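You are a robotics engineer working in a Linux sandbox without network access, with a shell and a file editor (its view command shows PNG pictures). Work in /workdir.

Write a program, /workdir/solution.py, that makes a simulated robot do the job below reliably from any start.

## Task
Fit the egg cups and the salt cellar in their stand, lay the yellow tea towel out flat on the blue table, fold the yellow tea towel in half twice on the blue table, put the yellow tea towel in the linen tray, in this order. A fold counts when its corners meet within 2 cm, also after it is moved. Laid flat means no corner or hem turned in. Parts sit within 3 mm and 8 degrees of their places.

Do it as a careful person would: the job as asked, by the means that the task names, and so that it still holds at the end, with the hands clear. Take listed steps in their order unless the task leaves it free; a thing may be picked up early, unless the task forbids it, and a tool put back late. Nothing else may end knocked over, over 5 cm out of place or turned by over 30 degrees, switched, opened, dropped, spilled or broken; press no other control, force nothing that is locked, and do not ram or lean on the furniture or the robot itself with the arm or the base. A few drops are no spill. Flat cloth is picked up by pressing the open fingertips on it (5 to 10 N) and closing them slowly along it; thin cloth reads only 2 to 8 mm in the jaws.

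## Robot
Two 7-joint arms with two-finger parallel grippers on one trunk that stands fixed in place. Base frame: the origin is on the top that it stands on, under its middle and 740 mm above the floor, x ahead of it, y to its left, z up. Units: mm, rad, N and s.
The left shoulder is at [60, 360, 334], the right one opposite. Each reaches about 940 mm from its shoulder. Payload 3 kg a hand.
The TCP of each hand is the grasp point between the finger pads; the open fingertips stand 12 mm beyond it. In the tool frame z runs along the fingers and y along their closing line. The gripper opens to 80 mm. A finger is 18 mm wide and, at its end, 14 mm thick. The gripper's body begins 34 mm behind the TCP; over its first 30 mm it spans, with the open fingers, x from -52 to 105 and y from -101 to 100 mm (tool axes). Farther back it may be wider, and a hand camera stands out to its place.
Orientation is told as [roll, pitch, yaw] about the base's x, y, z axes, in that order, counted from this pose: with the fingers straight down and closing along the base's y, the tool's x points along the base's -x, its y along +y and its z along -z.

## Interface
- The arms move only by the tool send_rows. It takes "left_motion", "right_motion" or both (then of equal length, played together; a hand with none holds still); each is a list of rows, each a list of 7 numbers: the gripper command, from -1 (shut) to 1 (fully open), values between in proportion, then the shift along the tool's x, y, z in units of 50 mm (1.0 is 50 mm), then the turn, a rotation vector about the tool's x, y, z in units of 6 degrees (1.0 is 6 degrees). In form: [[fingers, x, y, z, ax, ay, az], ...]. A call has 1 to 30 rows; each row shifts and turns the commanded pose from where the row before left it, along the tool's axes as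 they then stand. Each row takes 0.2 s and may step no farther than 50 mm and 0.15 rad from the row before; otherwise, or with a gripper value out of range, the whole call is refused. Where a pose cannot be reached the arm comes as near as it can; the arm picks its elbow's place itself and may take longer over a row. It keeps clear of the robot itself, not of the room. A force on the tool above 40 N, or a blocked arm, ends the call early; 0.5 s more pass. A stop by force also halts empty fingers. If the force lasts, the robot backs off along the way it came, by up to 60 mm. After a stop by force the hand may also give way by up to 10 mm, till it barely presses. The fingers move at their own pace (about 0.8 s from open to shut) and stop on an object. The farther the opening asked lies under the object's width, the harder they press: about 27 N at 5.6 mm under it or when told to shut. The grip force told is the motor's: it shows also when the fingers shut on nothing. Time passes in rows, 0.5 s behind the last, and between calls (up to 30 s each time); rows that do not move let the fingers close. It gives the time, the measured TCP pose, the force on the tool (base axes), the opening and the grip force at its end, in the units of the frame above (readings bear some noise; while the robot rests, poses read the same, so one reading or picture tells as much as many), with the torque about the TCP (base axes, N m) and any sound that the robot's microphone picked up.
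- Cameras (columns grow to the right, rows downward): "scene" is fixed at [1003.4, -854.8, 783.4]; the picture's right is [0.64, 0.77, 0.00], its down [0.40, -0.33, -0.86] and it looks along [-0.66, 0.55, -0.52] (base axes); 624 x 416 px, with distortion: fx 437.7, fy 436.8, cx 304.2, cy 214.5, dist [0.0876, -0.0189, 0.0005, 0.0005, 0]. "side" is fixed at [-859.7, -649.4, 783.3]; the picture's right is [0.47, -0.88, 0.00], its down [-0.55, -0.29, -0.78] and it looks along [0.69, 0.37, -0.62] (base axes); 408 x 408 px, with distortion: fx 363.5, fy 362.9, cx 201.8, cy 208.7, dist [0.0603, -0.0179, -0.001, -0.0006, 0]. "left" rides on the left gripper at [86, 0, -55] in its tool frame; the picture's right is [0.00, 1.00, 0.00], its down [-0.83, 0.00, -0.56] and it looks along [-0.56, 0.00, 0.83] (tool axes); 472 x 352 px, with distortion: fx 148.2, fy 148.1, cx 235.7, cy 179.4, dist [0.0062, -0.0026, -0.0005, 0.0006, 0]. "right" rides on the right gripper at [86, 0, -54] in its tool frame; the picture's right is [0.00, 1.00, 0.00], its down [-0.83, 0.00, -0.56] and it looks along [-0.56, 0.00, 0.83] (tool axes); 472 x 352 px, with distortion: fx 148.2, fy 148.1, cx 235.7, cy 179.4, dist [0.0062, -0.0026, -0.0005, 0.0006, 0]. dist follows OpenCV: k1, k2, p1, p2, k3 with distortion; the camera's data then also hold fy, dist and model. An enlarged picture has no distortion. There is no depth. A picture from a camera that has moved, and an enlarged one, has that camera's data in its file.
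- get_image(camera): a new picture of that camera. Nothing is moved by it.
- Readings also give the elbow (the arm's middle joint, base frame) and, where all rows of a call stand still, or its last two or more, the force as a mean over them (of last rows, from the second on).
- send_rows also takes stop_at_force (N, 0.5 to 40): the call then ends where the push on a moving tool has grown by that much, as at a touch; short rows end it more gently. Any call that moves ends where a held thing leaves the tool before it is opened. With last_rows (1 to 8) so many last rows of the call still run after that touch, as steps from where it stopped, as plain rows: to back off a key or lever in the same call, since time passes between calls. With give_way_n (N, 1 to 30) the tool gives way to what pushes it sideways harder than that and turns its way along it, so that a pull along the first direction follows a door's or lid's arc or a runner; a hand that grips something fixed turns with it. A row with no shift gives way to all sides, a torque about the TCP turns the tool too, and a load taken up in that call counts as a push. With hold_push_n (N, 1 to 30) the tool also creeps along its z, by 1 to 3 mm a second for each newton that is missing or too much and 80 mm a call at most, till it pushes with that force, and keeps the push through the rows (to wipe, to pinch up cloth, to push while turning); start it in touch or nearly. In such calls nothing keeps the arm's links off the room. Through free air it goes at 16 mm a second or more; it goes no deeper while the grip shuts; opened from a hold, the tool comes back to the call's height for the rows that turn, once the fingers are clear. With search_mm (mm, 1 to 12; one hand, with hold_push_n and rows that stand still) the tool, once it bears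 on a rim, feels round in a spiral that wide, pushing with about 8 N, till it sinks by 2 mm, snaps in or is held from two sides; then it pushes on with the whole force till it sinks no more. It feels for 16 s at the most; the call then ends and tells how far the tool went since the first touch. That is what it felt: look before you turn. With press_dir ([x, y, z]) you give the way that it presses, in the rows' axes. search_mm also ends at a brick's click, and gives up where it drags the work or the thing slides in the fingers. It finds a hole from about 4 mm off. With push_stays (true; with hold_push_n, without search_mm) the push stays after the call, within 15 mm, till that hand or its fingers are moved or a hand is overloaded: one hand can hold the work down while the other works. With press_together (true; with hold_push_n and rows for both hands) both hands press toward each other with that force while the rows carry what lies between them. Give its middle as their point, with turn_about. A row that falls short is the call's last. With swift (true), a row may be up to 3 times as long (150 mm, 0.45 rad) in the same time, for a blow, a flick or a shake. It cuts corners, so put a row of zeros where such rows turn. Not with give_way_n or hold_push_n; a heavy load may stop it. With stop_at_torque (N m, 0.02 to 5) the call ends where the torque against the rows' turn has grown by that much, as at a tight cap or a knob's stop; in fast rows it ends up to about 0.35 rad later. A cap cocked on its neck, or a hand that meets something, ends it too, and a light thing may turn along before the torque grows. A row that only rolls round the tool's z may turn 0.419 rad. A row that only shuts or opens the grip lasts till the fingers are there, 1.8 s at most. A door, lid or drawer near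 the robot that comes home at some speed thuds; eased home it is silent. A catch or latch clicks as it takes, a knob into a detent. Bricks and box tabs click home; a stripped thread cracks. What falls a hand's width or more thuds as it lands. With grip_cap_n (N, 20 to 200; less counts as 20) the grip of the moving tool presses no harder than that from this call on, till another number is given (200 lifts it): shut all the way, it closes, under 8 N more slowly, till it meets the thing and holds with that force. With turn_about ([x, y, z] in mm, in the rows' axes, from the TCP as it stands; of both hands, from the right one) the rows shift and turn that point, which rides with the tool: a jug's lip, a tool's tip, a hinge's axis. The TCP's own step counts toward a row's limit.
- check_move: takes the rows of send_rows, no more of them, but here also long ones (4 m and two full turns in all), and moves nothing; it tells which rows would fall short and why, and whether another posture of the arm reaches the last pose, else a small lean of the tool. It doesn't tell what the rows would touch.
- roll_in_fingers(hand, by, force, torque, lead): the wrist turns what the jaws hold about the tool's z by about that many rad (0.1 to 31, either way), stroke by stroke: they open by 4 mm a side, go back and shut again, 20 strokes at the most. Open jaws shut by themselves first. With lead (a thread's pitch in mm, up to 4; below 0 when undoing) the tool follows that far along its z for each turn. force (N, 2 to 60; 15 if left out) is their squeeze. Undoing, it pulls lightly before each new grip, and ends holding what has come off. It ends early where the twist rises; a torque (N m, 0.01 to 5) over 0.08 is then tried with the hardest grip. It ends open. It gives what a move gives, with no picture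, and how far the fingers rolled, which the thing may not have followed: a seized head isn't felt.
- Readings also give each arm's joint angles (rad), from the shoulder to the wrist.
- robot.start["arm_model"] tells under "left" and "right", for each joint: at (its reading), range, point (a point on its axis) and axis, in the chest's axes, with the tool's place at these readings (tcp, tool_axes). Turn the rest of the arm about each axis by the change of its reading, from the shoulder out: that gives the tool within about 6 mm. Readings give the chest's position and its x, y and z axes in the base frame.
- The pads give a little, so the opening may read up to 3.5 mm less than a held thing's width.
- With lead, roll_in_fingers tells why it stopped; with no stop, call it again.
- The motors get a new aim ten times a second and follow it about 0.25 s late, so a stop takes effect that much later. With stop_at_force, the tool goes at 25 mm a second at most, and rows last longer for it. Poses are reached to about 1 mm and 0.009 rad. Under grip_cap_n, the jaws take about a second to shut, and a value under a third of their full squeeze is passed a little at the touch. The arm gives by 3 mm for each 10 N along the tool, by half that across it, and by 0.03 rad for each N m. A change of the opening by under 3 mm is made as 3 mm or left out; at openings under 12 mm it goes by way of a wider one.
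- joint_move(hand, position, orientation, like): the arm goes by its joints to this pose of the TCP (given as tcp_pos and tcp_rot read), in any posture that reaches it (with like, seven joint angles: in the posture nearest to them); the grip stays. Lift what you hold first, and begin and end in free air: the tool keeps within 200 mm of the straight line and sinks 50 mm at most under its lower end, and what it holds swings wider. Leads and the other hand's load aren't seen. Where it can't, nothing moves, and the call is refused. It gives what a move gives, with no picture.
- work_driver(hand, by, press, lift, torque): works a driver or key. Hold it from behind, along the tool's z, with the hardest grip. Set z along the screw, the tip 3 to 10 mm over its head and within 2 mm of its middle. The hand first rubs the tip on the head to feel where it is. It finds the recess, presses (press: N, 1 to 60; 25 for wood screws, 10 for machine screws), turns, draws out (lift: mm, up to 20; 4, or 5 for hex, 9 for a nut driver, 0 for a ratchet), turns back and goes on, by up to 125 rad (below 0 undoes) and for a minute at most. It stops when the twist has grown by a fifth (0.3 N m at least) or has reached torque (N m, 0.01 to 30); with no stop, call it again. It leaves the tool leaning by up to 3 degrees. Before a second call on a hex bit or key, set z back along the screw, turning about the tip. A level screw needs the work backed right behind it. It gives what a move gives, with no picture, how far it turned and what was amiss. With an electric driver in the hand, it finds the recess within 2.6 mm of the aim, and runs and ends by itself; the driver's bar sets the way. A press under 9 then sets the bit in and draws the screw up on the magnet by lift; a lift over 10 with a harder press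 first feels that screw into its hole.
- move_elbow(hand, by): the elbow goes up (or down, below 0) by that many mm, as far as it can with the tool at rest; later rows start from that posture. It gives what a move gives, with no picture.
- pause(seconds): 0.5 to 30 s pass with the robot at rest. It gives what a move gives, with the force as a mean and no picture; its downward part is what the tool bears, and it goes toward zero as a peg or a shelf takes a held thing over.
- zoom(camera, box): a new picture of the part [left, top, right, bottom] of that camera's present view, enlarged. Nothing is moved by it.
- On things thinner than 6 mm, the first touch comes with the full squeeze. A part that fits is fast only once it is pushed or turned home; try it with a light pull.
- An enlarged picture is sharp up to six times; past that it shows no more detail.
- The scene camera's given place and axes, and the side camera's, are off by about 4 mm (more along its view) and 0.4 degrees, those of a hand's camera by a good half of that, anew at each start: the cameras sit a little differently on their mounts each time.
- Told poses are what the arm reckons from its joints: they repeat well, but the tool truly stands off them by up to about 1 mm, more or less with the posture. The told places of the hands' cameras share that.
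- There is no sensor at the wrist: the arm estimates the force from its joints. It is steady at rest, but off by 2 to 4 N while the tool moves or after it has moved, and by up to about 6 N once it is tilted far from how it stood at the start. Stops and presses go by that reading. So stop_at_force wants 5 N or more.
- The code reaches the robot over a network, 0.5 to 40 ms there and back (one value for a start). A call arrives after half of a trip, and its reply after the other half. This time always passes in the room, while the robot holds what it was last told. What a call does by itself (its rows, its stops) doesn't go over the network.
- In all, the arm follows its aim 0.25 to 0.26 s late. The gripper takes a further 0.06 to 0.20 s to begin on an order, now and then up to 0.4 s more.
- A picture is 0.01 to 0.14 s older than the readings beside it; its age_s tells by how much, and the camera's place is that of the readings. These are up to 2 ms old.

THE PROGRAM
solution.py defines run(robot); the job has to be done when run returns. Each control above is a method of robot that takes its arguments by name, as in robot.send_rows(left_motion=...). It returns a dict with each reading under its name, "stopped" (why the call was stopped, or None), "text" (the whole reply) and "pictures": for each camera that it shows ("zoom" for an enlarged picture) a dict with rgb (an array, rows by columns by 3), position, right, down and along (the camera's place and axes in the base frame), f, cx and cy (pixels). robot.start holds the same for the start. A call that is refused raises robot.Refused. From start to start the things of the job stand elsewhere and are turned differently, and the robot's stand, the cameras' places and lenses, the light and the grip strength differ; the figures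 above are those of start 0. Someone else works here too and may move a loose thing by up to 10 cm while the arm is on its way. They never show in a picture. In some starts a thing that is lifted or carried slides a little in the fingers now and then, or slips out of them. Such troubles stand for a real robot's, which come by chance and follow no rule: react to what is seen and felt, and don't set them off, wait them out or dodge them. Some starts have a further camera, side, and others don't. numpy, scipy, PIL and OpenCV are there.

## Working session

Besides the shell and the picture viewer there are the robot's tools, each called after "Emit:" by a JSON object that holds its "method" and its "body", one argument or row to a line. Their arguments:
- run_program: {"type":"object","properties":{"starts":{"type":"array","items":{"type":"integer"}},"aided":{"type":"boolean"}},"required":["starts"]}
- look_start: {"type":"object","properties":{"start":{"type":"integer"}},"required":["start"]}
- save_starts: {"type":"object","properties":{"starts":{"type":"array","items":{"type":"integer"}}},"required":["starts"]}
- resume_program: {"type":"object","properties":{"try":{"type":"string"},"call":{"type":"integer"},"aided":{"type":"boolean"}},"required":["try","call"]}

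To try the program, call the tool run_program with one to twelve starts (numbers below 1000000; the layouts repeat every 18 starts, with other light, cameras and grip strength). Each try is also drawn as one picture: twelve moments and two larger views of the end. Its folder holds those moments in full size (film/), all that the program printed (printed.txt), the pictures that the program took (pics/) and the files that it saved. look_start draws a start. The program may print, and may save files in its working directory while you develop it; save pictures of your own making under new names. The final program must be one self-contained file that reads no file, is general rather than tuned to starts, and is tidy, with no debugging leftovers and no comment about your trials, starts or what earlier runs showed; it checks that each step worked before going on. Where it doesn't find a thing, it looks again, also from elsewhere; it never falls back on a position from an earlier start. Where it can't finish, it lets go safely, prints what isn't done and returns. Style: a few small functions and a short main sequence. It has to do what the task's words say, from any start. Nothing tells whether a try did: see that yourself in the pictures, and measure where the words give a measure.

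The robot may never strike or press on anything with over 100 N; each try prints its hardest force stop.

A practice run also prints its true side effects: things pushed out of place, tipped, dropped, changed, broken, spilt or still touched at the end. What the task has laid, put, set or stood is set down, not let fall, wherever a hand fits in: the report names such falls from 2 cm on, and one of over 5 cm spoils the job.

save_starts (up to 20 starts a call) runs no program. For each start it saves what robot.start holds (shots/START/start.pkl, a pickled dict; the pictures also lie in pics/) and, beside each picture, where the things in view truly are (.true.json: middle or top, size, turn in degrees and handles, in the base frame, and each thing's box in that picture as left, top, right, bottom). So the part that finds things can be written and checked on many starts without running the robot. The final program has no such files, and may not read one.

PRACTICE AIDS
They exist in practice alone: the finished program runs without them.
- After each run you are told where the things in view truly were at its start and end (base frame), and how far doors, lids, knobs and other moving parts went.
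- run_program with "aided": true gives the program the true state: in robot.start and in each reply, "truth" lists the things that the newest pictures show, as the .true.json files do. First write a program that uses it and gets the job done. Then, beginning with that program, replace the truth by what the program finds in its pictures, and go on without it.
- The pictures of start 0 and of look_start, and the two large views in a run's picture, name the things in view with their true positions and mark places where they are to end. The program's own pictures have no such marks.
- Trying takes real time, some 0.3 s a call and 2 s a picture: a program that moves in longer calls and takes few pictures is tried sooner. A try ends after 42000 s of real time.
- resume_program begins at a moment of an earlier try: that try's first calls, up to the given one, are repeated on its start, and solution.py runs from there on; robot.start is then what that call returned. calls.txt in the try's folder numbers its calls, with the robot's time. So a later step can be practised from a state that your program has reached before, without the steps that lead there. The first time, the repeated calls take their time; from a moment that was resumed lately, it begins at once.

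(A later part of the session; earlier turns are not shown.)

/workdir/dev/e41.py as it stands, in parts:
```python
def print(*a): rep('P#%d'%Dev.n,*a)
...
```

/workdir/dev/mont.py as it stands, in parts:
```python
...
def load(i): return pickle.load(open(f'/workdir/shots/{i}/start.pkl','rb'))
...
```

Emit:
{"method": "run_program", "body": {
  "starts": [284,285,288,293,295,279,282,205],
  "aided": true
}}

```text
start 284: the program ran to its end; ended at 857 s after 512 calls; force stops 0; side effects: none; picture: runs/099_start284/film.png
truly, at the start (base frame, mm): egg cup stand middle [163.0, -253.0, 8.0], turned -125.0 degrees; banded egg cup middle [288.0, -32.0, 26.0], turned -55.0 degrees; banded egg cup middle [89.0, -93.0, 26.0], turned -158.0 degrees; banded egg cup middle [394.0, -46.0, 26.0], turned 6.0 degrees; banded egg cup middle [182.0, -29.0, 26.0], turned 96.0 degrees; blue salt cellar middle [267.0, -172.0, 35.0], turned -117.0 degrees; yellow tea towel middle [-315.0, -339.0, 22.0], its own corners [[-151.0, -333.0, 1.0], [-260.0, -350.0, 1.0], [-354.0, -285.0, 61.0], [-396.0, -459.0, 1.0]], 27% lying open; linen tray inside top [599.0, 414.0, 5.0], turned -135.0 degrees
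truly, at the end (base frame, mm): egg cup stand middle [192.0, -186.0, 8.0], turned -123.0 degrees; banded egg cup middle [181.0, -130.0, 34.0], turned -55.0 degrees; banded egg cup middle [137.0, -197.0, 34.0], turned -84.0 degrees; banded egg cup middle [248.0, -174.0, 34.0], turned -10.0 degrees; banded egg cup middle [204.0, -242.0, 34.0], turned 171.0 degrees; blue salt cellar middle [192.0, -185.0, 43.0], turned -118.0 degrees; yellow tea towel middle [364.0, 275.0, 11.0], its own corners [[375.0, 186.0, 6.0], [303.0, 151.0, 17.0], [319.0, 133.0, 6.0], [353.0, 156.0, 6.0]], 25% lying open; blue table top [290.0, 205.0, 0.0], turned -135.0 degrees; linen tray inside top [359.0, 272.0, 5.0], turned -45.0 degrees; linen tray middle [359.0, 272.0, 15.0], turned 135.0 degrees

start 285: the program ran to its end; ended at 801 s after 473 calls; force stops 1, the hardest at 55 N; side effects: none; picture: runs/099_start285/film.png
truly, at the start (base frame, mm): egg cup stand middle [229.0, -333.0, 8.0], turned -137.0 degrees; banded egg cup middle [286.0, -151.0, 26.0], turned -118.0 degrees; banded egg cup middle [176.0, -215.0, 26.0], turned -69.0 degrees; banded egg cup middle [39.0, -206.0, 26.0], turned -26.0 degrees; banded egg cup middle [118.0, -86.0, 26.0], turned 120.0 degrees; blue salt cellar middle [236.0, -97.0, 35.0], turned -122.0 degrees; yellow tea towel middle [-356.0, -396.0, 19.0], its own corners [[-192.0, -381.0, 1.0], [-316.0, -413.0, 1.0], [-401.0, -326.0, 28.0], [-402.0, -518.0, 1.0]], 25% lying open; blue table top [290.0, 134.0, 0.0], turned -135.0 degrees; linen tray inside top [634.0, 391.0, 5.0], turned -118.0 degrees
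truly, at the end (base frame, mm): egg cup stand middle [269.0, -319.0, 8.0], turned -137.0 degrees; banded egg cup middle [267.0, -374.0, 34.0], turned -42.0 degrees; banded egg cup middle [212.0, -316.0, 34.0], turned -25.0 degrees; banded egg cup middle [271.0, -262.0, 34.0], turned -11.0 degrees; banded egg cup middle [325.0, -322.0, 34.0], turned 122.0 degrees; blue salt cellar middle [268.0, -319.0, 43.0], turned -2.0 degrees; yellow tea towel middle [349.0, 205.0, 8.0], its own corners [[319.0, 63.0, 18.0], [313.0, 62.0, 10.0], [315.0, 60.0, 12.0], [319.0, 59.0, 12.0]], 26% lying open; blue table top [290.0, 134.0, 0.0], turned -135.0 degrees; linen tray inside top [355.0, 198.0, 5.0], turned -45.0 degrees; linen tray middle [355.0, 198.0, 15.0], turned 135.0 degrees

start 288: the program ran to its end; ended at 834 s after 478 calls; force stops 1, the hardest at 50 N; side effects: none; picture: runs/099_start288/film.png
truly, at the start (base frame, mm): egg cup stand middle [225.0, -326.0, 8.0], turned -30.0 degrees; banded egg cup middle [159.0, -10.0, 26.0], turned -59.0 degrees; banded egg cup middle [192.0, -157.0, 26.0], turned -21.0 degrees; banded egg cup middle [43.0, -106.0, 26.0], turned 57.0 degrees; banded egg cup middle [66.0, -198.0, 26.0], turned 20.0 degrees; blue salt cellar middle [386.0, -87.0, 35.0], turned 143.0 degrees; yellow tea towel middle [-385.0, -485.0, 20.0], its own corners [[-231.0, -452.0, 1.0], [-343.0, -502.0, 1.0], [-403.0, -473.0, 42.0], [-399.0, -640.0, 1.0]], 25% lying open; blue table top [290.0, 134.0, 0.0], turned -135.0 degrees; linen tray inside top [587.0, 361.0, 5.0], turned -141.0 degrees
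truly, at the end (base frame, mm): egg cup stand middle [265.0, -325.0, 8.0], turned -30.0 degrees; banded egg cup middle [320.0, -310.0, 34.0], turned 13.0 degrees; banded egg cup middle [211.0, -340.0, 34.0], turned 54.0 degrees; banded egg cup middle [280.0, -380.0, 34.0], turned -149.0 degrees; banded egg cup middle [251.0, -270.0, 34.0], turned 6.0 degrees; blue salt cellar middle [265.0, -325.0, 43.0], turned 159.0 degrees; yellow tea towel middle [366.0, 204.0, 8.0], its own corners [[345.0, 61.0, 12.0], [341.0, 57.0, 7.0], [341.0, 54.0, 9.0], [345.0, 58.0, 10.0]], 26% lying open; blue table top [290.0, 134.0, 0.0], turned -135.0 degrees; linen tray inside top [366.0, 210.0, 5.0], turned -45.0 degrees; linen tray middle [366.0, 210.0, 15.0], turned 135.0 degrees

start 293: the program ran to its end; ended at 1005 s after 623 calls; force stops 1, the hardest at 40 N; side effects: none; picture: runs/099_start293/film.png
truly, at the start (base frame, mm): egg cup stand middle [236.0, -296.0, 8.0], turned -54.0 degrees; banded egg cup middle [-79.0, -190.0, 26.0], turned 78.0 degrees; banded egg cup middle [120.0, -208.0, 26.0], turned -65.0 degrees; banded egg cup middle [291.0, -156.0, 26.0], turned 69.0 degrees; banded egg cup middle [9.0, -153.0, 26.0], turned 153.0 degrees; blue salt cellar middle [151.0, 100.0, 35.0], turned -172.0 degrees; yellow tea towel middle [-337.0, -369.0, 19.0], its own corners [[-174.0, -391.0, 1.0], [-298.0, -404.0, 1.0], [-361.0, -320.0, 13.0], [-448.0, -516.0, 1.0]], 27% lying open; blue table top [290.0, 134.0, 0.0], turned -135.0 degrees; linen tray inside top [637.0, 301.0, 5.0], turned -150.0 degrees
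truly, at the end (base frame, mm): egg cup stand middle [257.0, -292.0, 8.0], turned -47.0 degrees; banded egg cup middle [314.0, -292.0, 34.0], turned -55.0 degrees; banded egg cup middle [256.0, -348.0, 34.0], turned -141.0 degrees; banded egg cup middle [200.0, -291.0, 34.0], turned 159.0 degrees; banded egg cup middle [259.0, -235.0, 34.0], turned 153.0 degrees; blue salt cellar middle [257.0, -292.0, 43.0], turned -172.0 degrees; yellow tea towel middle [358.0, 212.0, 9.0], its own corners [[330.0, 71.0, 11.0], [328.0, 67.0, 6.0], [331.0, 64.0, 8.0], [334.0, 66.0, 9.0]], 26% lying open; blue table top [290.0, 134.0, 0.0], turned -135.0 degrees; linen tray inside top [362.0, 207.0, 5.0], turned -45.0 degrees; linen tray middle [362.0, 207.0, 15.0], turned 135.0 degrees

start 295: the program ran to its end; ended at 1049 s after 647 calls; force stops 2, the hardest at 51 N; side effects: drying towel on the floor; picture: runs/099_start295/film.png
truly, at the start (base frame, mm): egg cup stand middle [238.0, -251.0, 8.0], turned -89.0 degrees; banded egg cup middle [-16.0, -155.0, 26.0], turned 48.0 degrees; banded egg cup middle [132.0, -134.0, 26.0], turned 50.0 degrees; banded egg cup middle [337.0, -92.0, 26.0], turned -60.0 degrees; banded egg cup middle [78.0, -209.0, 26.0], turned -65.0 degrees; blue salt cellar middle [414.0, -118.0, 35.0], turned 86.0 degrees; yellow tea towel middle [-417.0, -422.0, 23.0], its own corners [[-261.0, -449.0, 1.0], [-377.0, -443.0, 1.0], [-454.0, -329.0, 24.0], [-500.0, -543.0, 1.0]], 25% lying open; blue table top [290.0, 134.0, 0.0], turned -135.0 degrees; linen tray inside top [625.0, 361.0, 5.0], turned -117.0 degrees
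truly, at the end (base frame, mm): egg cup stand middle [246.0, -248.0, 8.0], turned -89.0 degrees; banded egg cup middle [286.0, -206.0, 34.0], turned 2.0 degrees; banded egg cup middle [207.0, -289.0, 34.0], turned -13.0 degrees; banded egg cup middle [205.0, -208.0, 34.0], turned 46.0 degrees; banded egg cup middle [287.0, -287.0, 34.0], turned -171.0 degrees; blue salt cellar middle [246.0, -247.0, 43.0], turned 56.0 degrees; yellow tea towel middle [695.0, 3.0, -716.0], its own corners [[781.0, 119.0, -739.0], [693.0, -63.0, -739.0], [722.0, 21.0, -739.0], [801.0, 77.0, -713.0]], 14% lying open; blue table top [290.0, 134.0, 0.0], turned -135.0 degrees; linen tray inside top [776.0, 376.0, 5.0], turned -135.0 degrees; wooden perch middle [-244.0, -661.0, 18.0], turned 45.0 degrees; wooden perch middle [-216.0, -689.0, 18.0], turned 45.0 degrees; perch holder middle [-201.0, -704.0, 9.0], turned 45.0 degrees; wooden perch middle [-188.0, -717.0, 18.0], turned 45.0 degrees; green feeder roof middle [-421.0, -682.0, 13.0], turned 45.0 degrees; linen tray middle [776.0, 376.0, 15.0], turned 45.0 degrees; plastic plant pot middle [-491.0, -230.0, 60.0], turned -135.0 degrees

start 279: the program ran to its end; ended at 745 s after 451 calls; force stops 0; side effects: none; picture: runs/099_start279/film.png
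truly, at the start (base frame, mm): egg cup stand middle [226.0, -262.0, 8.0], turned 65.0 degrees; banded egg cup middle [-103.0, -71.0, 26.0], turned -86.0 degrees; banded egg cup middle [-5.0, -174.0, 26.0], turned -15.0 degrees; banded egg cup middle [138.0, -152.0, 26.0], turned 92.0 degrees; banded egg cup middle [101.0, 13.0, 26.0], turned 77.0 degrees; blue salt cellar middle [296.0, -56.0, 35.0], turned -157.0 degrees; yellow tea towel middle [-414.0, -345.0, 20.0], its own corners [[-268.0, -321.0, 1.0], [-377.0, -367.0, 2.0], [-463.0, -297.0, 53.0], [-428.0, -497.0, 1.0]], 23% lying open; blue table top [290.0, 205.0, 0.0], turned -135.0 degrees; linen tray inside top [723.0, 412.0, 5.0], turned -130.0 degrees
truly, at the end (base frame, mm): egg cup stand middle [248.0, -247.0, 8.0], turned 66.0 degrees; banded egg cup middle [301.0, -228.0, 34.0], turned -86.0 degrees; banded egg cup middle [268.0, -301.0, 34.0], turned 105.0 degrees; banded egg cup middle [195.0, -267.0, 34.0], turned -177.0 degrees; banded egg cup middle [228.0, -195.0, 34.0], turned 17.0 degrees; blue salt cellar middle [248.0, -248.0, 43.0], turned -111.0 degrees; yellow tea towel middle [348.0, 271.0, 8.0], its own corners [[318.0, 126.0, 6.0], [320.0, 134.0, 11.0], [327.0, 124.0, 9.0], [321.0, 124.0, 8.0]], 25% lying open; blue table top [290.0, 205.0, 0.0], turned -135.0 degrees; linen tray inside top [352.0, 269.0, 5.0], turned -45.0 degrees; linen tray middle [352.0, 269.0, 15.0], turned 135.0 degrees

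start 282: the program ran to its end; ended at 919 s after 500 calls; force stops 1, the hardest at 50 N; side effects: none; picture: runs/099_start282/film.png
truly, at the start (base frame, mm): egg cup stand middle [220.0, -279.0, 8.0], turned 60.0 degrees; banded egg cup middle [34.0, -93.0, 26.0], turned 39.0 degrees; banded egg cup middle [209.0, -93.0, 26.0], turned -24.0 degrees; banded egg cup middle [92.0, -166.0, 26.0], turned 179.0 degrees; banded egg cup middle [84.0, 71.0, 26.0], turned 58.0 degrees; blue salt cellar middle [267.0, -131.0, 35.0], turned 145.0 degrees; yellow tea towel middle [-384.0, -439.0, 23.0], its own corners [[-229.0, -394.0, 1.0], [-332.0, -426.0, 1.0], [-415.0, -410.0, 33.0], [-363.0, -575.0, 1.0]], 21% lying open; blue table top [290.0, 205.0, 0.0], turned -135.0 degrees; linen tray inside top [583.0, 343.0, 5.0], turned -126.0 degrees
truly, at the end (base frame, mm): egg cup stand middle [245.0, -261.0, 8.0], turned 56.0 degrees; banded egg cup middle [234.0, -205.0, 34.0], turned -51.0 degrees; banded egg cup middle [189.0, -272.0, 34.0], turned 80.0 degrees; banded egg cup middle [255.0, -316.0, 34.0], turned 179.0 degrees; banded egg cup middle [301.0, -252.0, 34.0], turned 134.0 degrees; blue salt cellar middle [245.0, -261.0, 43.0], turned -144.0 degrees; yellow tea towel middle [355.0, 264.0, 9.0], its own corners [[327.0, 120.0, 21.0], [319.0, 123.0, 6.0], [325.0, 118.0, 6.0], [325.0, 118.0, 8.0]], 25% lying open; blue table top [290.0, 205.0, 0.0], turned -135.0 degrees; linen tray inside top [357.0, 273.0, 5.0], turned -45.0 degrees; linen tray middle [357.0, 273.0, 15.0], turned 135.0 degrees

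start 205: the program ran to its end; ended at 690 s after 419 calls; force stops 1, the hardest at 44 N; side effects: none; picture: runs/099_start205/film.png
truly, at the start (base frame, mm): egg cup stand middle [238.0, -251.0, 8.0], turned -89.0 degrees; banded egg cup middle [-16.0, -155.0, 26.0], turned 48.0 degrees; banded egg cup middle [132.0, -134.0, 26.0], turned 50.0 degrees; banded egg cup middle [337.0, -92.0, 26.0], turned -60.0 degrees; banded egg cup middle [78.0, -209.0, 26.0], turned -65.0 degrees; blue salt cellar middle [414.0, -118.0, 35.0], turned 86.0 degrees; yellow tea towel middle [-417.0, -422.0, 23.0], its own corners [[-261.0, -449.0, 1.0], [-377.0, -443.0, 1.0], [-454.0, -329.0, 24.0], [-500.0, -543.0, 1.0]], 25% lying open; blue table top [290.0, 134.0, 0.0], turned -135.0 degrees; linen tray inside top [625.0, 361.0, 5.0], turned -117.0 degrees
truly, at the end (base frame, mm): egg cup stand middle [245.0, -248.0, 8.0], turned -89.0 degrees; banded egg cup middle [283.0, -206.0, 34.0], turned 2.0 degrees; banded egg cup middle [206.0, -289.0, 34.0], turned 97.0 degrees; banded egg cup middle [286.0, -287.0, 34.0], turned -44.0 degrees; banded egg cup middle [204.0, -209.0, 34.0], turned -20.0 degrees; blue salt cellar middle [245.0, -248.0, 43.0], turned 25.0 degrees; yellow tea towel middle [355.0, 214.0, 9.0], its own corners [[324.0, 65.0, 6.0], [323.0, 83.0, 12.0], [333.0, 66.0, 13.0], [326.0, 67.0, 8.0]], 26% lying open; blue table top [290.0, 134.0, 0.0], turned -135.0 degrees; linen tray inside top [360.0, 209.0, 5.0], turned -45.0 degrees; linen tray middle [360.0, 209.0, 15.0], turned 135.0 degrees
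```

```bash
cd /workdir/dev; for s in 284 285 288 293 295 279 282 205; do echo "== $s"; grep -v -E "^seat|^survey|^set_down|^e[0-9]|^cam|^tray" ../runs/099_start$s/rep.txt | cut -c1-110 | tr '\n' '|'; echo; done; grep eased ../runs/099_start284/log.txt; grep -n refit ../runs/099_start284/log.txt | head
```

```text
== 284
P#31 Looking again, because the stand is no longer where it was|pfet r4.3/43|sv#195 A0.16|ptip l2.9/29|ptip r2.5/30|span 580|ptip r2.5/31|span 452|out|F#265 z[9,-35,-80,14] off[6,65,42,17] tip[7,2,5,12] m11 |in|F#273 z[9,10,14,10] off[6,8,20,13] tip[7,6,15,4] m10 |ramp|ramp|F#299 z[9,9,12,10] off[4,6,13,9] tip[6,5,7,3] m8 FLAT|pmid l2.5/30 r2.9/15|sv#325 A0.50 [361,254,365,230] m4|FOLD1 [14,29]|ptak l1.8/42|grips 1.8 2.5|sv#363 A0.24 [171,247,176,239] m3|F2 G38 x[0,3,8,7] y[0,-6,-3,-33] z[1,4,5,17]|F2 G38 x[0,3,8,7] y[0,-6,-3,-33] z[1,4,5,17] [373,208,7]|ramp|stroked G38 x[0,3,9,7] y[0,-5,-4,-33] z[1,4,6,17] [373,208,7]|ironed G29 x[0,3,8,13] y[0,-5,-2,-19] z[1,4,6,18] [373,213,7]|down G23 x[0,3,8,17] y[0,-5,-3,-14] z[1,2,3,7] [1,2,4]|pat G29 x[0,3,8,12] y[0,-5,-2,-20] z[1,4,6,18] [372,213,7]|sv#393 A0.24|drawn G36 x[0,13,11,29] y[0,0,-5,-21] z[-29,-28,-28,-22] [401,208,-27]|bent G43 x[0,23,-1,-11] y[0,-19,-4,2] z[-67,-63,-54,-48] [384,205,-58]|after G42 x[0,-19,-31,-16] y[0,22,24,21] z[-68,-68,-54,-51] [395,204,-60]|sv#425 A0.18|back G40 x[0,17,-12,2] y[0,-21,5,1] z[-64,-61,-51,-48] [395,200,-56]|sv#456 A0.19 [175,191,173,190] m5|DR G40 x[0,18,-12,2] y[0,-20,5,1] z[-64,-61,-51,-48] [[180,225],[182,50]]|ptak l4.0/43|grips 4.0 7.6|LD G82 x[0,-8,2,-34] y[0,-76,-37,-74] z[6,6,6,15]|intray [180,238,182,250] m9 curl[3,4,7,10] [-128,-92] [133,106]|CHECK G82 x[0,-8,2,-34] y[0,-76,-37,-74] z[6,6,6,15]|the folds have not held|down G80 x[0,-4,5,-30] y[0,-76,-37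,-73] z[6,6,6,22] [-1,0,8]|Lpat G81 x[0,-3,5,-27] y[0,-77,-37,-75] z[6,6,6,17] [65,1,9]|EXC #501 Done() ['run', 'put_towel_away', 'put_towel_away', 'check_folds']|
== 285
P#75 Looking again, because an egg cup is no longer where it was|pfet r2.7/26|sv#205 A0.27|ptip l2.7/13|ptip r2.7/39|span 546|sv#248 A0.58|ptip l2.3/39|ptip r3.1/38|span 568|ptip r2.3/28|span 481|out|F#325 z[7,-75,-52,3] off[10,17,24,8] tip[4,2,1,9] m3 |in|F#334 z[6,1,7,3] off[7,8,1,4] tip[1,5,1,7] m5 FLAT|!55 N  #351 pinch_middle|pmid l2.3/39 r2.3/38|sv#367 A0.50 [361,257,361,231] m3|FOLD1 [4,4]|ptak l2.0/39|grips 2.0 3.1|sv#399 A0.25 [173,262,177,252] m3|F2 G10 x[0,3,9,4] y[0,-1,-1,0] z[3,4,6,9]|F2 G10 x[0,3,9,4] y[0,-1,-1,0] z[3,4,6,9] [360,214,6]|sv#435 A0.22 [174,233,180,216] m3|DR G12 x[0,4,10,10] y[0,-1,1,-1] z[2,3,5,8] [[136,177],[164,6]]|ptak l3.5/39|grips 3.5 4.7|LD G10 x[0,3,6,4] y[0,0,2,5] z[10,12,12,18]|intray [183,256,180,260] m2 curl[1,3,2,1] [-134,-74] [130,114]|CHECK G10 x[0,3,6,4] y[0,0,2,5] z[10,12,12,18]|folds ok|EXC #471 Done() ['run', 'put_towel_away', 'put_towel_away', 'check_folds']|
== 288
P#68 Looking again, because the part is not in the fingers|P#113 Looking again, because the part is not in the fingers|pfet r3.2/41|sv#217 A0.25|ptip l2.5/27|ptip r3.9/41|span 507|sv#259 A0.55|ptip l2.5/41|ptip r2.5/28|span 580|ptip r2.3/30|span 483|out|F#332 z[9,-66,-52,1] off[1,9,14,4] tip[5,1,0,4] m5 |in|F#340 z[4,1,1,1] off[4,2,1,2] tip[4,5,3,4] m2 FLAT|!50 N  #357 pinch_middle|pmid l2.3/40 r2.3/41|sv#373 A0.50 [361,256,361,230] m3|FOLD1 [2,4]|ptak l1.8/40|grips 1.8 2.8|sv#403 A0.26 [176,258,182,249] m2|F2 G18 x[0,1,14,9] y[0,0,-8,-6] z[1,3,9,10]|F2 G18 x[0,1,14,9] y[0,0,-8,-6] z[1,3,9,10] [364,206,6]|ramp|stroked G17 x[0,1,14,10] y[0,0,-8,-6] z[1,3,4,6] [364,207,4]|sv#417 A0.26|sv#442 A0.23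 [176,241,186,221] m4|DR G16 x[0,1,15,14] y[0,1,-6,-6] z[1,3,3,5] [[130,169],[160,-5]]|ptak l3.0/40|grips 3.0 4.8|LD G9 x[0,2,2,0] y[0,-2,4,6] z[7,9,10,12]|intray [179,254,177,258] m1 curl[2,2,4,3] [-140,-89] [128,97]|CHECK G9 x[0,2,2,0] y[0,-2,4,6] z[7,9,10,12]|folds ok|EXC #477 Done() ['run', 'put_towel_away', 'put_towel_away', 'check_folds']|
== 293
pfet r6.5/22|sv#233 A0.20|ptip l2.7/13|ptip r2.7/35|span 580|ptip r2.6/35|span 463|no trail|P#292 Beginning again with the towel, because the towel hangs twisted|sv#310 A0.28|ptip l3.9/35|ptip r2.6/35|span 493|sv#347 A0.42|ptip l2.4/34|ptip r2.6/12|span 556|ptip r2.6/35|span 444|out|F#418 z[1,-58,-48,5] off[2,14,13,9] tip[3,1,1,9] m3 |in|F#427 z[1,1,1,1] off[2,1,5,6] tip[4,4,4,6] m5 FLAT|ramp|F#446 z[1,1,1,1] off[1,1,3,4] tip[4,4,4,6] m4 FLAT|pmid l2.6/35 r2.7/13|sv#468 A0.50 [359,255,361,233] m3|FOLD1 [2,4]|ptak l1.9/34|grips 1.9 2.7|sv#500 A0.25 [176,253,182,243] m1|F2 G9 x[0,-1,6,1] y[0,0,-4,-4] z[1,3,3,6]|F2 G9 x[0,-1,6,1] y[0,0,-4,-4] z[1,3,3,6] [368,226,3]|!40 N  #519 slide_tray|sv#538 A0.23 [175,234,185,216] m3|DR G14 x[0,-1,6,10] y[0,0,-2,-9] z[1,2,3,5] [[136,187],[166,14]]|ptak l3.4/35|grips 3.4 6.1|LD G8 x[0,4,5,-1] y[0,0,4,4] z[6,8,9,11]|intray [179,252,179,256] m1 curl[2,0,1,3] [-128,-84] [132,100]|CHECK G8 x[0,4,5,-1] y[0,0,4,4] z[6,8,9,11]|folds ok|EXC #574 Done() ['run', 'put_towel_away', 'put_towel_away', 'check_folds']|
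== 295
P#24 Looking again, because the part is not in the fingers|pfet r4.2/30|sv#188 A0.16|ptip l2.7/29|ptip r2.6/22|span 579|ptip r2.6/20|span 436|out|F#268 z[3,-44,-51,3] off[33,40,16,11] tip[3,0,6,9] m36 |in|F#277 z[3,9,1,2] off[37,32,3,8] tip[2,3,6,3] m22 |!48 N  #294 pinch_corners|pcor l3.9/30 r2.6/29|span 430|out|F#316 z[1,-67,-54,8] off[35,37,25,6] tip[5,2,2,8] m19 |in|F#325 z[1,11,7,8] off[35,32,3,5] tip[1,6,1,8] m18 |ramp|ramp|F#343 z[1,6,7,8] off[35,33,3,5] tip[1,2,1,8] m18 |DIAG r|pcor r2.0/30|pcor l3.6/29|span 580|ptip l2.6/29|span 488|out|F#404 z[4,-64,-55,9] off[6,11,27,6] tip[8,4,2,7] m3 |in|F#413 z[3,1,2,8] off[1,4,3,5] tip[5,6,3,6] m8 |ramp|ramp|F#432 z[3,1,2,8] off[1,4,3,5] tip[5,5,3,6] m8 |pcor l2.7/22 r2.0/22|span 465|out|F#463 z[12,-53,-51,1] off[7,20,11,1] tip[7,1,1,3] m3 |in|F#472 z[12,1,2,1] off[6,2,2,3] tip[8,6,3,4] m5 |ramp|ramp|F#488 z[12,1,2,1] off[5,2,2,2] tip[6,6,3,4] m5 FLAT|!51 N  #497 pinch_middle|pmid l2.5/29 r2.6/19|sv#514 A0.50 [361,255,363,233] m4|FOLD1 [6,13]|ptak l3.0/4|grips 2.9 2.7|sv#543 A0.26 [176,262,180,251] m3|F2 G16 x[0,-1,11,6] y[0,-5,-6,-6] z[3,10,13,14]|F2 G16 x[0,-1,11,6] y[0,-5,-6,-6] z[3,10,13,14] [358,259,10]|ramp|stroked G15 x[0,-1,11,6] y[0,-5,-5,-5] z[2,9,11,12] [358,260,8]|ironed G15 x[0,1,7,11] y[0,-4,-1,-1] z[2,9,11,11] [315,338,8]|down G11 x[0,1,11,6] y[0,-4,1,-1] z[1,2,4,5] [-1,0,4]|pat G15 x[0,1,7,11] y[0,-5,-1,-1] z[1,8,11,11] [315,338,8]|sv#571 A0.26|drawn G18 x[0,1,-16,-4] y[0,-3,-1,-4] z[-30,-26,-25,-20] [400,332,-25]|bent G19 x[0,1,-6,-11] y[0,0,-5,2] z[-67,-66,-55,-52] [393,326,-60]|after G202 x[0,65,27,44] y[0,-191,-111,-16] z[-739,-739,-739,-713] [393,252,-732]|P#600 Beginning again with the towel, because the towel is not to be seen|P#618 Beginning again with the towel, because the towel is not to be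 seen|P#635 Beginning again with the towel, because the towel is not to be seen|P#639 The job is not done: the towel is not folded and in the tray|END #644 0.14 top -659 [53,202,89,100] [53,89,202,100,114,179] t 1049|
== 279
pfet r3.8/36|sv#221 A0.25|ptip l1.9/32|ptip r2.5/26|span 580|ptip r2.5/24|span 484|out|F#293 z[1,-68,-67,1] off[5,19,17,4] tip[6,0,3,4] m9 |in|F#301 z[1,1,1,1] off[3,3,3,3] tip[5,5,7,1] m3 FLAT|pmid l2.3/36 r2.5/26|sv#334 A0.50 [361,251,365,231] m5|FOLD1 [9,11]|ptak l1.9/36|grips 1.9 2.5|sv#371 A0.24 [176,242,177,236] m2|F2 G18 x[0,3,5,0] y[0,-9,-5,-17] z[3,4,7,9]|F2 G18 x[0,3,5,0] y[0,-9,-5,-17] z[3,4,7,9] [377,213,6]|sv#399 A0.22 [174,216,183,209] m4|DR G19 x[0,7,3,5] y[0,-3,-6,-15] z[-12,-9,-9,-1] [[155,200],[166,27]]|ptak l5.2/9|grips 5.2 4.4|LD G12 x[0,4,8,-4] y[0,1,5,7] z[6,8,9,11]|intray [179,249,177,252] m3 curl[5,4,3,4] [-125,-89] [132,96]|CHECK G12 x[0,4,8,-4] y[0,1,5,7] z[6,8,9,11]|folds ok|EXC #442 Done() ['run', 'put_towel_away', 'put_towel_away', 'check_folds']|
== 282
pfet r3.1/28|sv#226 A0.24|ptip l2.5/21|ptip r2.5/26|span 568|ptip lX|ptip l2.5/23|span 447|out|F#310 z[1,-79,-64,2] off[12,29,37,4] tip[11,8,4,11] m29 |in|F#318 z[1,2,10,2] off[3,6,6,5] tip[2,6,5,4] m4 FLAT|!50 N  #335 pinch_middle|pmid l2.2/32 r2.5/23|sv#354 A0.49 [359,252,364,229] m5|FOLD1 [7,14]|ptak l2.5/32|grips 2.5 2.8|sv#387 A0.25 [184,258,174,243] m3|F2 G38 x[0,-1,16,6] y[0,7,-13,4] z[1,1,29,30]|F2 G38 x[0,-1,16,6] y[0,7,-13,4] z[1,1,29,30] [357,217,15]|ramp|stroked G30 x[0,-2,11,15] y[0,8,7,-16] z[1,2,9,10] [359,218,6]|ironed G28 x[0,-5,6,18] y[0,6,11,-8] z[1,2,11,11] [329,275,6]|down G29 x[0,-5,6,16] y[0,6,11,-13] z[1,2,6,7] [1,-2,5]|pat G30 x[0,-5,6,17] y[0,6,13,-13] z[1,1,10,10] [329,274,6]|sv#417 A0.26|sv#446 A0.25 [183,256,183,231] m2|DR G30 x[0,-4,17,6] y[0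,7,-13,14] z[1,2,11,12] [[111,184],[170,10]]|ptak l3.4/33|grips 3.4 3.9|LD G17 x[0,8,8,8] y[0,1,1,4] z[6,6,8,21]|intray [181,256,181,257] m1 curl[2,2,3,3] [-140,-89] [120,98]|CHECK G17 x[0,8,8,8] y[0,1,1,4] z[6,6,8,21]|folds ok|down G10 x[0,8,8,8] y[0,1,1,3] z[6,7,8,10] [1,0,2]|Lpat G17 x[0,8,8,8] y[0,1,1,4] z[6,6,8,21] [86,-38,10]|EXC #491 Done() ['run', 'put_towel_away', 'put_towel_away', 'check_folds']|
== 205
pfet r3.7/22|sv#177 A0.19|ptip l3.4/22|ptip r2.5/16|span 580|ptip r2.8/14|span 473|out|F#253 z[1,-104,-49,4] off[14,23,17,2] tip[8,6,3,3] m12 |in|F#262 z[1,7,1,4] off[8,7,1,1] tip[5,3,4,5] m3 FLAT|!44 N  #279 pinch_middle|pmid lX r2.5/21|pmid l2.5/21|sv#309 A0.50 [360,253,363,231] m4|FOLD1 [10,19]|ptak l1.9/21|grips 1.9 2.8|sv#339 A0.25 [175,255,179,246] m2|F2 G11 x[0,1,-5,1] y[0,-8,-3,1] z[1,5,10,10]|F2 G11 x[0,1,-5,1] y[0,-8,-3,1] z[1,5,10,10] [360,268,6]|ramp|stroked G10 x[0,1,-5,1] y[0,-8,-3,1] z[1,5,9,9] [360,268,6]|sv#354 A0.25|sv#382 A0.23 [177,229,182,216] m2|DR G10 x[0,2,-4,2] y[0,-8,-3,1] z[1,3,8,8] [[141,237],[163,61]]|ptak l5.9/5|grips 5.9 5.3|LD G20 x[0,0,-13,6] y[0,3,12,7] z[6,8,12,13]|intray [183,252,180,253] m2 curl[3,9,3,4] [-126,-78] [132,106]|CHECK G20 x[0,0,-13,6] y[0,3,12,7] z[6,8,12,13]|folds ok|EXC #417 Done() ['run', 'put_towel_away', 'put_towel_away', 'check_folds']|
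eased [13.0 26.6]
eased [13.0 26.6]
eased [13.0 26.6]
35:>> refit_stand
36:#21 s03_refit_stand_l
37:refit [2.4,-0.7] -0.9
47:>> refit_stand
48:#31 s04_refit_stand_l
101:>> refit_stand
102:#62 s11_refit_stand_l
103:refit [1.8,-0.5] -0.1
134:>> refit_stand
135:#79 s15_refit_stand_l
```

```bash
cd /workdir/dev; sed -n 30,52p ../runs/099_start284/log.txt | cut -c1-150; cat > t127.py <<'E'
import glob,cv2,numpy as np,pickle
T=[]
for s in (284,282,205,279):
    d='../runs/099_start%d/'%s; fs=sorted(glob.glob(d+'s*.png'),key=lambda f:int(f.split('/s')[-1].split('_')[0]))
    i=[k for k,f in enumerate(fs) if '_flat_s' in f][0]
    for f in [fs[i-1]]+[f for f in fs if any(t in f for t in('fold_once_r','_F2_s','fold_again_l'))][:3]:
        t=cv2.resize(cv2.imread(f),(390,290),interpolation=cv2.INTER_AREA); cv2.putText(t,'%d %s'%(s,f.split('/')[-1][:-4]),(5,18),0,.55,(0,0,255),2); T.append(t)
cv2.imwrite('v.png',np.vstack([np.hstack(T[i:i+4]) for i in range(0,16,4)]))
for f in sorted(glob.glob('../runs/099_start284/s0[1-6]*.pkl')): print(f[-26:],pickle.load(open(f,'rb'))[2]['egg cup stand'][0]['centre'])
E
python3 t127.py
```

```text
#17 send_rows t 39.9 l [160.3 -11.3 62.2 -105.0 0.0 0.1] F[3,1,0] w33.8/0.0 q[0.76,0.27,-0.07,2.6,0.06,0.27,-1.98] e[182,251,617] 
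#18 send_rows t 41.2 l [160.1 -10.5 143.0 -105.0 0.1 0.1] F[2,2,-1] w33.8/0.0 q[0.76,0.03,-0.08,2.62,0.0,0.5,-1.94] e[130,302,648] 
REP set_down #18 l p0.0
>> travel
#19 joint_mov t 43.6 l [232.2 -375.0 109.2 -119.9 0.1 -0.1] F[3,1,-1] w33.8/0.1 q[1.36,0.47,-0.01,2.04,0.01,0.62,-1.53] e[106,148,578] 
>> refit_stand
#21 s03_refit_stand_l
refit [2.4,-0.7] -0.9
#22 send_rows t 46.0 l [231.6 -376.7 32.7 -119.9 0.1 -0.1] F[2,1,0] w0.0/32.7 q[1.35,0.64,0.01,2.01,-0.01,0.49,-1.52] e[116,111,538] 
#23 send_rows t 47.3 l [232.1 -376.7 30.6 -119.9 -0.3 0.0] F[3,1,1] w0.0/32.4 q[1.34,0.65,0.01,2.0,-0.01,0.5,-1.52] e[117,110,536] 
#24 send_rows t 48.6 l [232.4 -376.7 28.5 -119.9 -0.3 0.0] F[1,1,1] w0.0/33.1 q[1.34,0.65,0.01,2.0,-0.01,0.5,-1.52] e[117,109,535] 
#25 send_rows t 49.9 l [232.6 -376.7 28.3 -119.9 -0.2 -0.0] F[1,1,3] w0.0/33.3 q[1.34,0.65,0.01,2.0,-0.01,0.5,-1.52] e[117,109,535] 
#26 send_rows t 51.2 l [232.5 -376.7 28.3 -119.9 -0.1 0.1] F[1,3,7] w0.0/32.8 q[1.34,0.65,0.01,2.0,-0.01,0.5,-1.52] e[117,109,535] 
#27 send_rows t 52.5 l [232.6 -376.8 28.3 -119.9 -0.1 0.1] F[0,4,11] w0.0/32.9 q[1.34,0.65,0.01,2.0,-0.01,0.49,-1.52] e[117,109,535] 
#28 send_rows t 55.3 l [219.4 -338.4 28.2 -120.0 0.0 0.0] F[0,-3,9] w0.0/33.1 q[1.29,0.59,0.01,2.12,-0.02,0.43,-1.56] e[126,124,550] 
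#29 send_rows t 56.8 l [218.5 -336.7 134.4 -119.9 -0.3 0.0] F[2,2,0] w0.0/33.3 q[1.29,0.35,0.02,2.16,-0.01,0.64,-1.57] e[110,181,603] 
#30 send_rows t 58.1 l [218.6 -336.6 134.3 -119.9 -0.3 0.0] F[2,1,0] w65.9/0.1 q[1.29,0.35,0.02,2.16,-0.01,0.64,-1.57] e[110,181,603] 
>> refit_stand
#31 s04_refit_stand_l
REP P#31 Looking again, because the stand is no longer where it was
>> survey_parts
>> travel
#32 joint_mov t 61.7 l [129.6 379.8 400.3 -89.8 0.2 -0.1] F[1,0,0] w65.9/0.1 q[-0.29,0.1,0.26,1.77,-0.02,1.27,-2.38] e[172,371,640] Traceback (most recent call last):
  File "/workdir/dev/t127.py", line 8, in <module>
    cv2.imwrite('v.png',np.vstack([np.hstack(T[i:i+4]) for i in range(0,16,4)]))
                                   ~~~~~~~~~^^^^^^^^^^
    return _nx.concatenate(arrs, 1, dtype=dtype, casting=casting)
           ~~~~~~~~~~~~~~~^^^^^^^^^^^^^^^^^^^^^^^^^^^^^^^^^^^^^^^
ValueError: need at least one array to concatenate
```

View /workdir/dev/v.png

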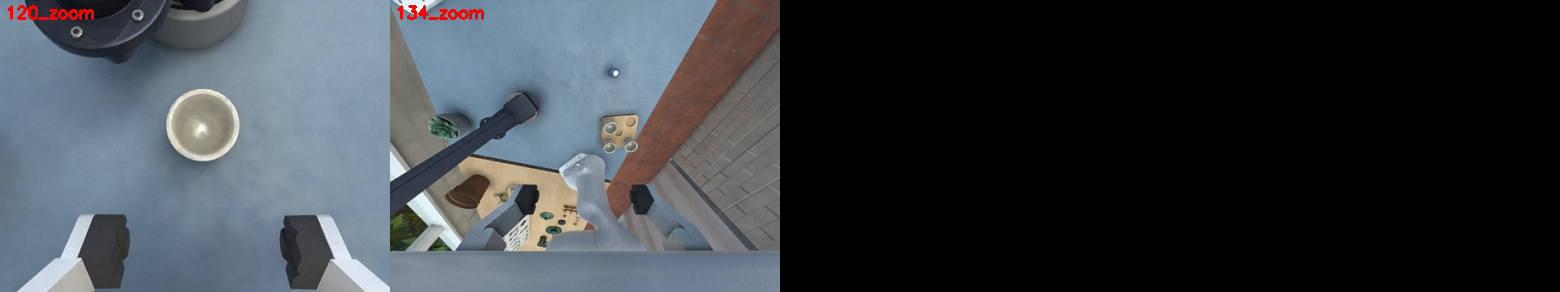

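```bash
cd /workdir/dev; ls; wc -l parts/*.py; cat build.sh; cat parts/g_main.py
```

```text
build.sh
cat.py
clothdev.py
cupdev.py
cv.py
devlib.py
e1.py
e10.py
e11.py
e12.py
e13.py
e14.py
e15.py
e16.py
e17.py
e18.py
e19.py
e2.py
e20.py
e21.py
e22.py
e23.py
e24.py
e25.py
e26.py
e27.py
e28.py
e29.py
e3.py
e30.py
e31.py
e32.py
e33.py
e34.py
e35.py
e36.py
e37.py
e38.py
e39.py
e4.py
e40.py
e41.py
e42.py
e43.py
e45.py
e46.py
e47.py
e48.py
e49.py
e5.py
e50.py
e51.py
e52.py
e53.py
e54.py
e6.py
e60.py
e62.py
e7.py
e8.py
e9.py
ed1.py
ed2.py
ed3.py
ed4.py
ed5.py
ed70.py
ed71.py
ed86.py
fallen.py
flaps.pkl
flaps.txt
flatset.py
iron.py
jm.pkl
k.py
lay.py
ld.py
lg.sh
lib0.py
m1.py
m2.py
m_scene0.png
m_scene1.png
m_scene2.png
m_side0.png
m_side1.png
mk60.sh
mock.py
mon.sh
mont.py
o.png
o.py
p1.py
p2.py
p3.py
p4.py
p5.py
p_common.py
parts
parts_029
parts_046
parts_051
parts_057
parts_065
parts_069
parts_070
parts_077
parts_085
parts_087
parts_092
parts_093
parts_094
parts_095
parts_097
parts_old1
pat.py
place.py
resume.py
rp.sh
show.sh
solution_096.py
sub.py
sv.sh
sweep.py
sweep2.py
t1.py
t10.py
t100.py
t101.py
t102.py
t103.py
t104.py
t105.py
t106.py
t107.py
t11.py
t110.py
t111.py
t112.py
t113.py
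t114.py
t115.py
t116.py
t117.py
t118.py
t119.py
t12.py
t120.py
t121.py
t122.py
t123.py
t124.py
t125.py
t126.py
t127.py
t13.py
t14.py
t16.py
t17.py
t18.py
t19.py
t2.py
t20.py
t21.py
t22.py
t23.py
t24.py
t25.py
t26.py
t27.py
t28.py
t29.py
t3.py
t30.py
t31.py
t32.py
t33.py
t34.py
t35.py
t36.py
t37.py
t38.py
t39.py
t4.py
t40.py
t41.py
t42.py
t43.py
t44.py
t47.py
t48.py
t49.py
t5.py
t50.py
t51.py
t52.py
t53.py
t54.py
t55.py
t56.py
t57.py
t58.py
t59.py
t6.py
t60.py
t61.py
t62.py
t63.py
t64.py
t65.py
t66.py
t67.py
t7.py
t70.py
t71.py
t72.py
t73.py
t74.py
t75.py
t76.py
t77.py
t78.py
t79.py
t8.py
t80.py
t81.py
t82.py
t83.py
t84.py
t85.py
t9.py
t90.py
t91.py
t92.py
t95.py
t96.py
t97.py
t98.py
t99.py
t9b.py
t_col.py
t_h.py
t_ik.py
t_o.py
t_v.py
tr.py
trace.py
tv.py
u.py
util.py
v.png
v2.png
var.py
var.txt
x_common.py
y_common.py
z_common.py
   241 parts/a_motion.py
    99 parts/b_arm.py
   130 parts/c_vision.py
   129 parts/d_table.py
   170 parts/e1_reach.py
   275 parts/e2_parts.py
   311 parts/e3_fit.py
    66 parts/f1_tray.py
   727 parts/f2_towel.py
    74 parts/g_main.py
  2222 total
#!/bin/bash
cd /workdir/dev; cat parts/*.py devlib.py "$@" > ../solution.py; (cd /tmp; python3 -c "import runpy; runpy.run_path('/workdir/solution.py'); print('loads')"); date


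# ---------------------------------------------------------------- the job

ROUNDS = 10


def find_towel(rig, table, attempt):
    """The towel on the blue table, fetched there if need be, and the way in which to look for a corner of it."""
    try:
        patch = survey(rig, table)
        if patch.area > 12000:
            folded = min(patch.misfit(TWICE_FOLDED), patch.misfit(ONCE_FOLDED)) < 30
            return patch, (1.0, 1.0) if folded else heading(2.4 * attempt - 1.6)
    except Trouble:
        pass
    rest(rig, table, "left")
    fetch_towel(rig, table)
    return survey(rig, table), (1.0, 0.25)


def drop_towel(rig, table):
    """Puts down what the hands hold of the towel, in the middle of the table, and lifts them."""
    held = [h for h in HANDS if rig.holds(h)]
    for h in set(HANDS) - set(held):
        with contextlib.suppress(Trouble):
            rig.grip([h], 40.0)
            rig.rise([h], max(0.0, 160 - rig.aim[h][2]), 24.0)
            if held:
                rest(rig, table, h)
    if held:
        with contextlib.suppress(Trouble):
            lift(rig, table, held, 300)
            for x, z in ((200.0, 330), (90.0, 120)):
                pair = table.pair(np.array([x, MIDDLE]), min(hold(rig, table)[1], 300) if len(held) > 1 else 0, z)
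                rig.go({h: [pair[h]] for h in held}, 36.0)
        with contextlib.suppress(Trouble):
            let_go(rig, table, held)
        rig.grip(held, 40.0)


def put_towel_away(rig, table):
    """Lays the towel out, folds it twice and puts it in the tray; if anything goes wrong, it begins again."""
    for attempt in range(ROUNDS):
        try:
            if attempt:
                empty_tray(rig, table)
            slide_tray(rig, table, TRAY_ASIDE)
            patch = flatten(rig, table, *find_towel(rig, table, attempt), from_scratch=attempt % 2 == 0)
            patch = fold_again(rig, table, fold_once(rig, table, patch))
            draw_to_edge(rig, table, patch)
            load_tray(rig, table)
            return check_folds(check_tray(rig, table))
        except (Trouble, ValueError, IndexError) as trouble:
            print("Beginning again with the towel, because", trouble)
            drop_towel(rig, table)
    raise Trouble("the towel is not folded and in the tray")


def run(robot):
    rig = Rig(robot)
    table = find_table(rig)
    try:
        fill_stand(rig, table)
        see_tray(rig, table)
        home = np.r_[table.tray]
        try:
            put_towel_away(rig, table)
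        finally:
            slide_tray(rig, table, (160.0, 280.0, home[2]), home)
        check_tray(rig, table)
    except Trouble as trouble:
        print("The job is not done:", trouble)
        drop_towel(rig, table)
```

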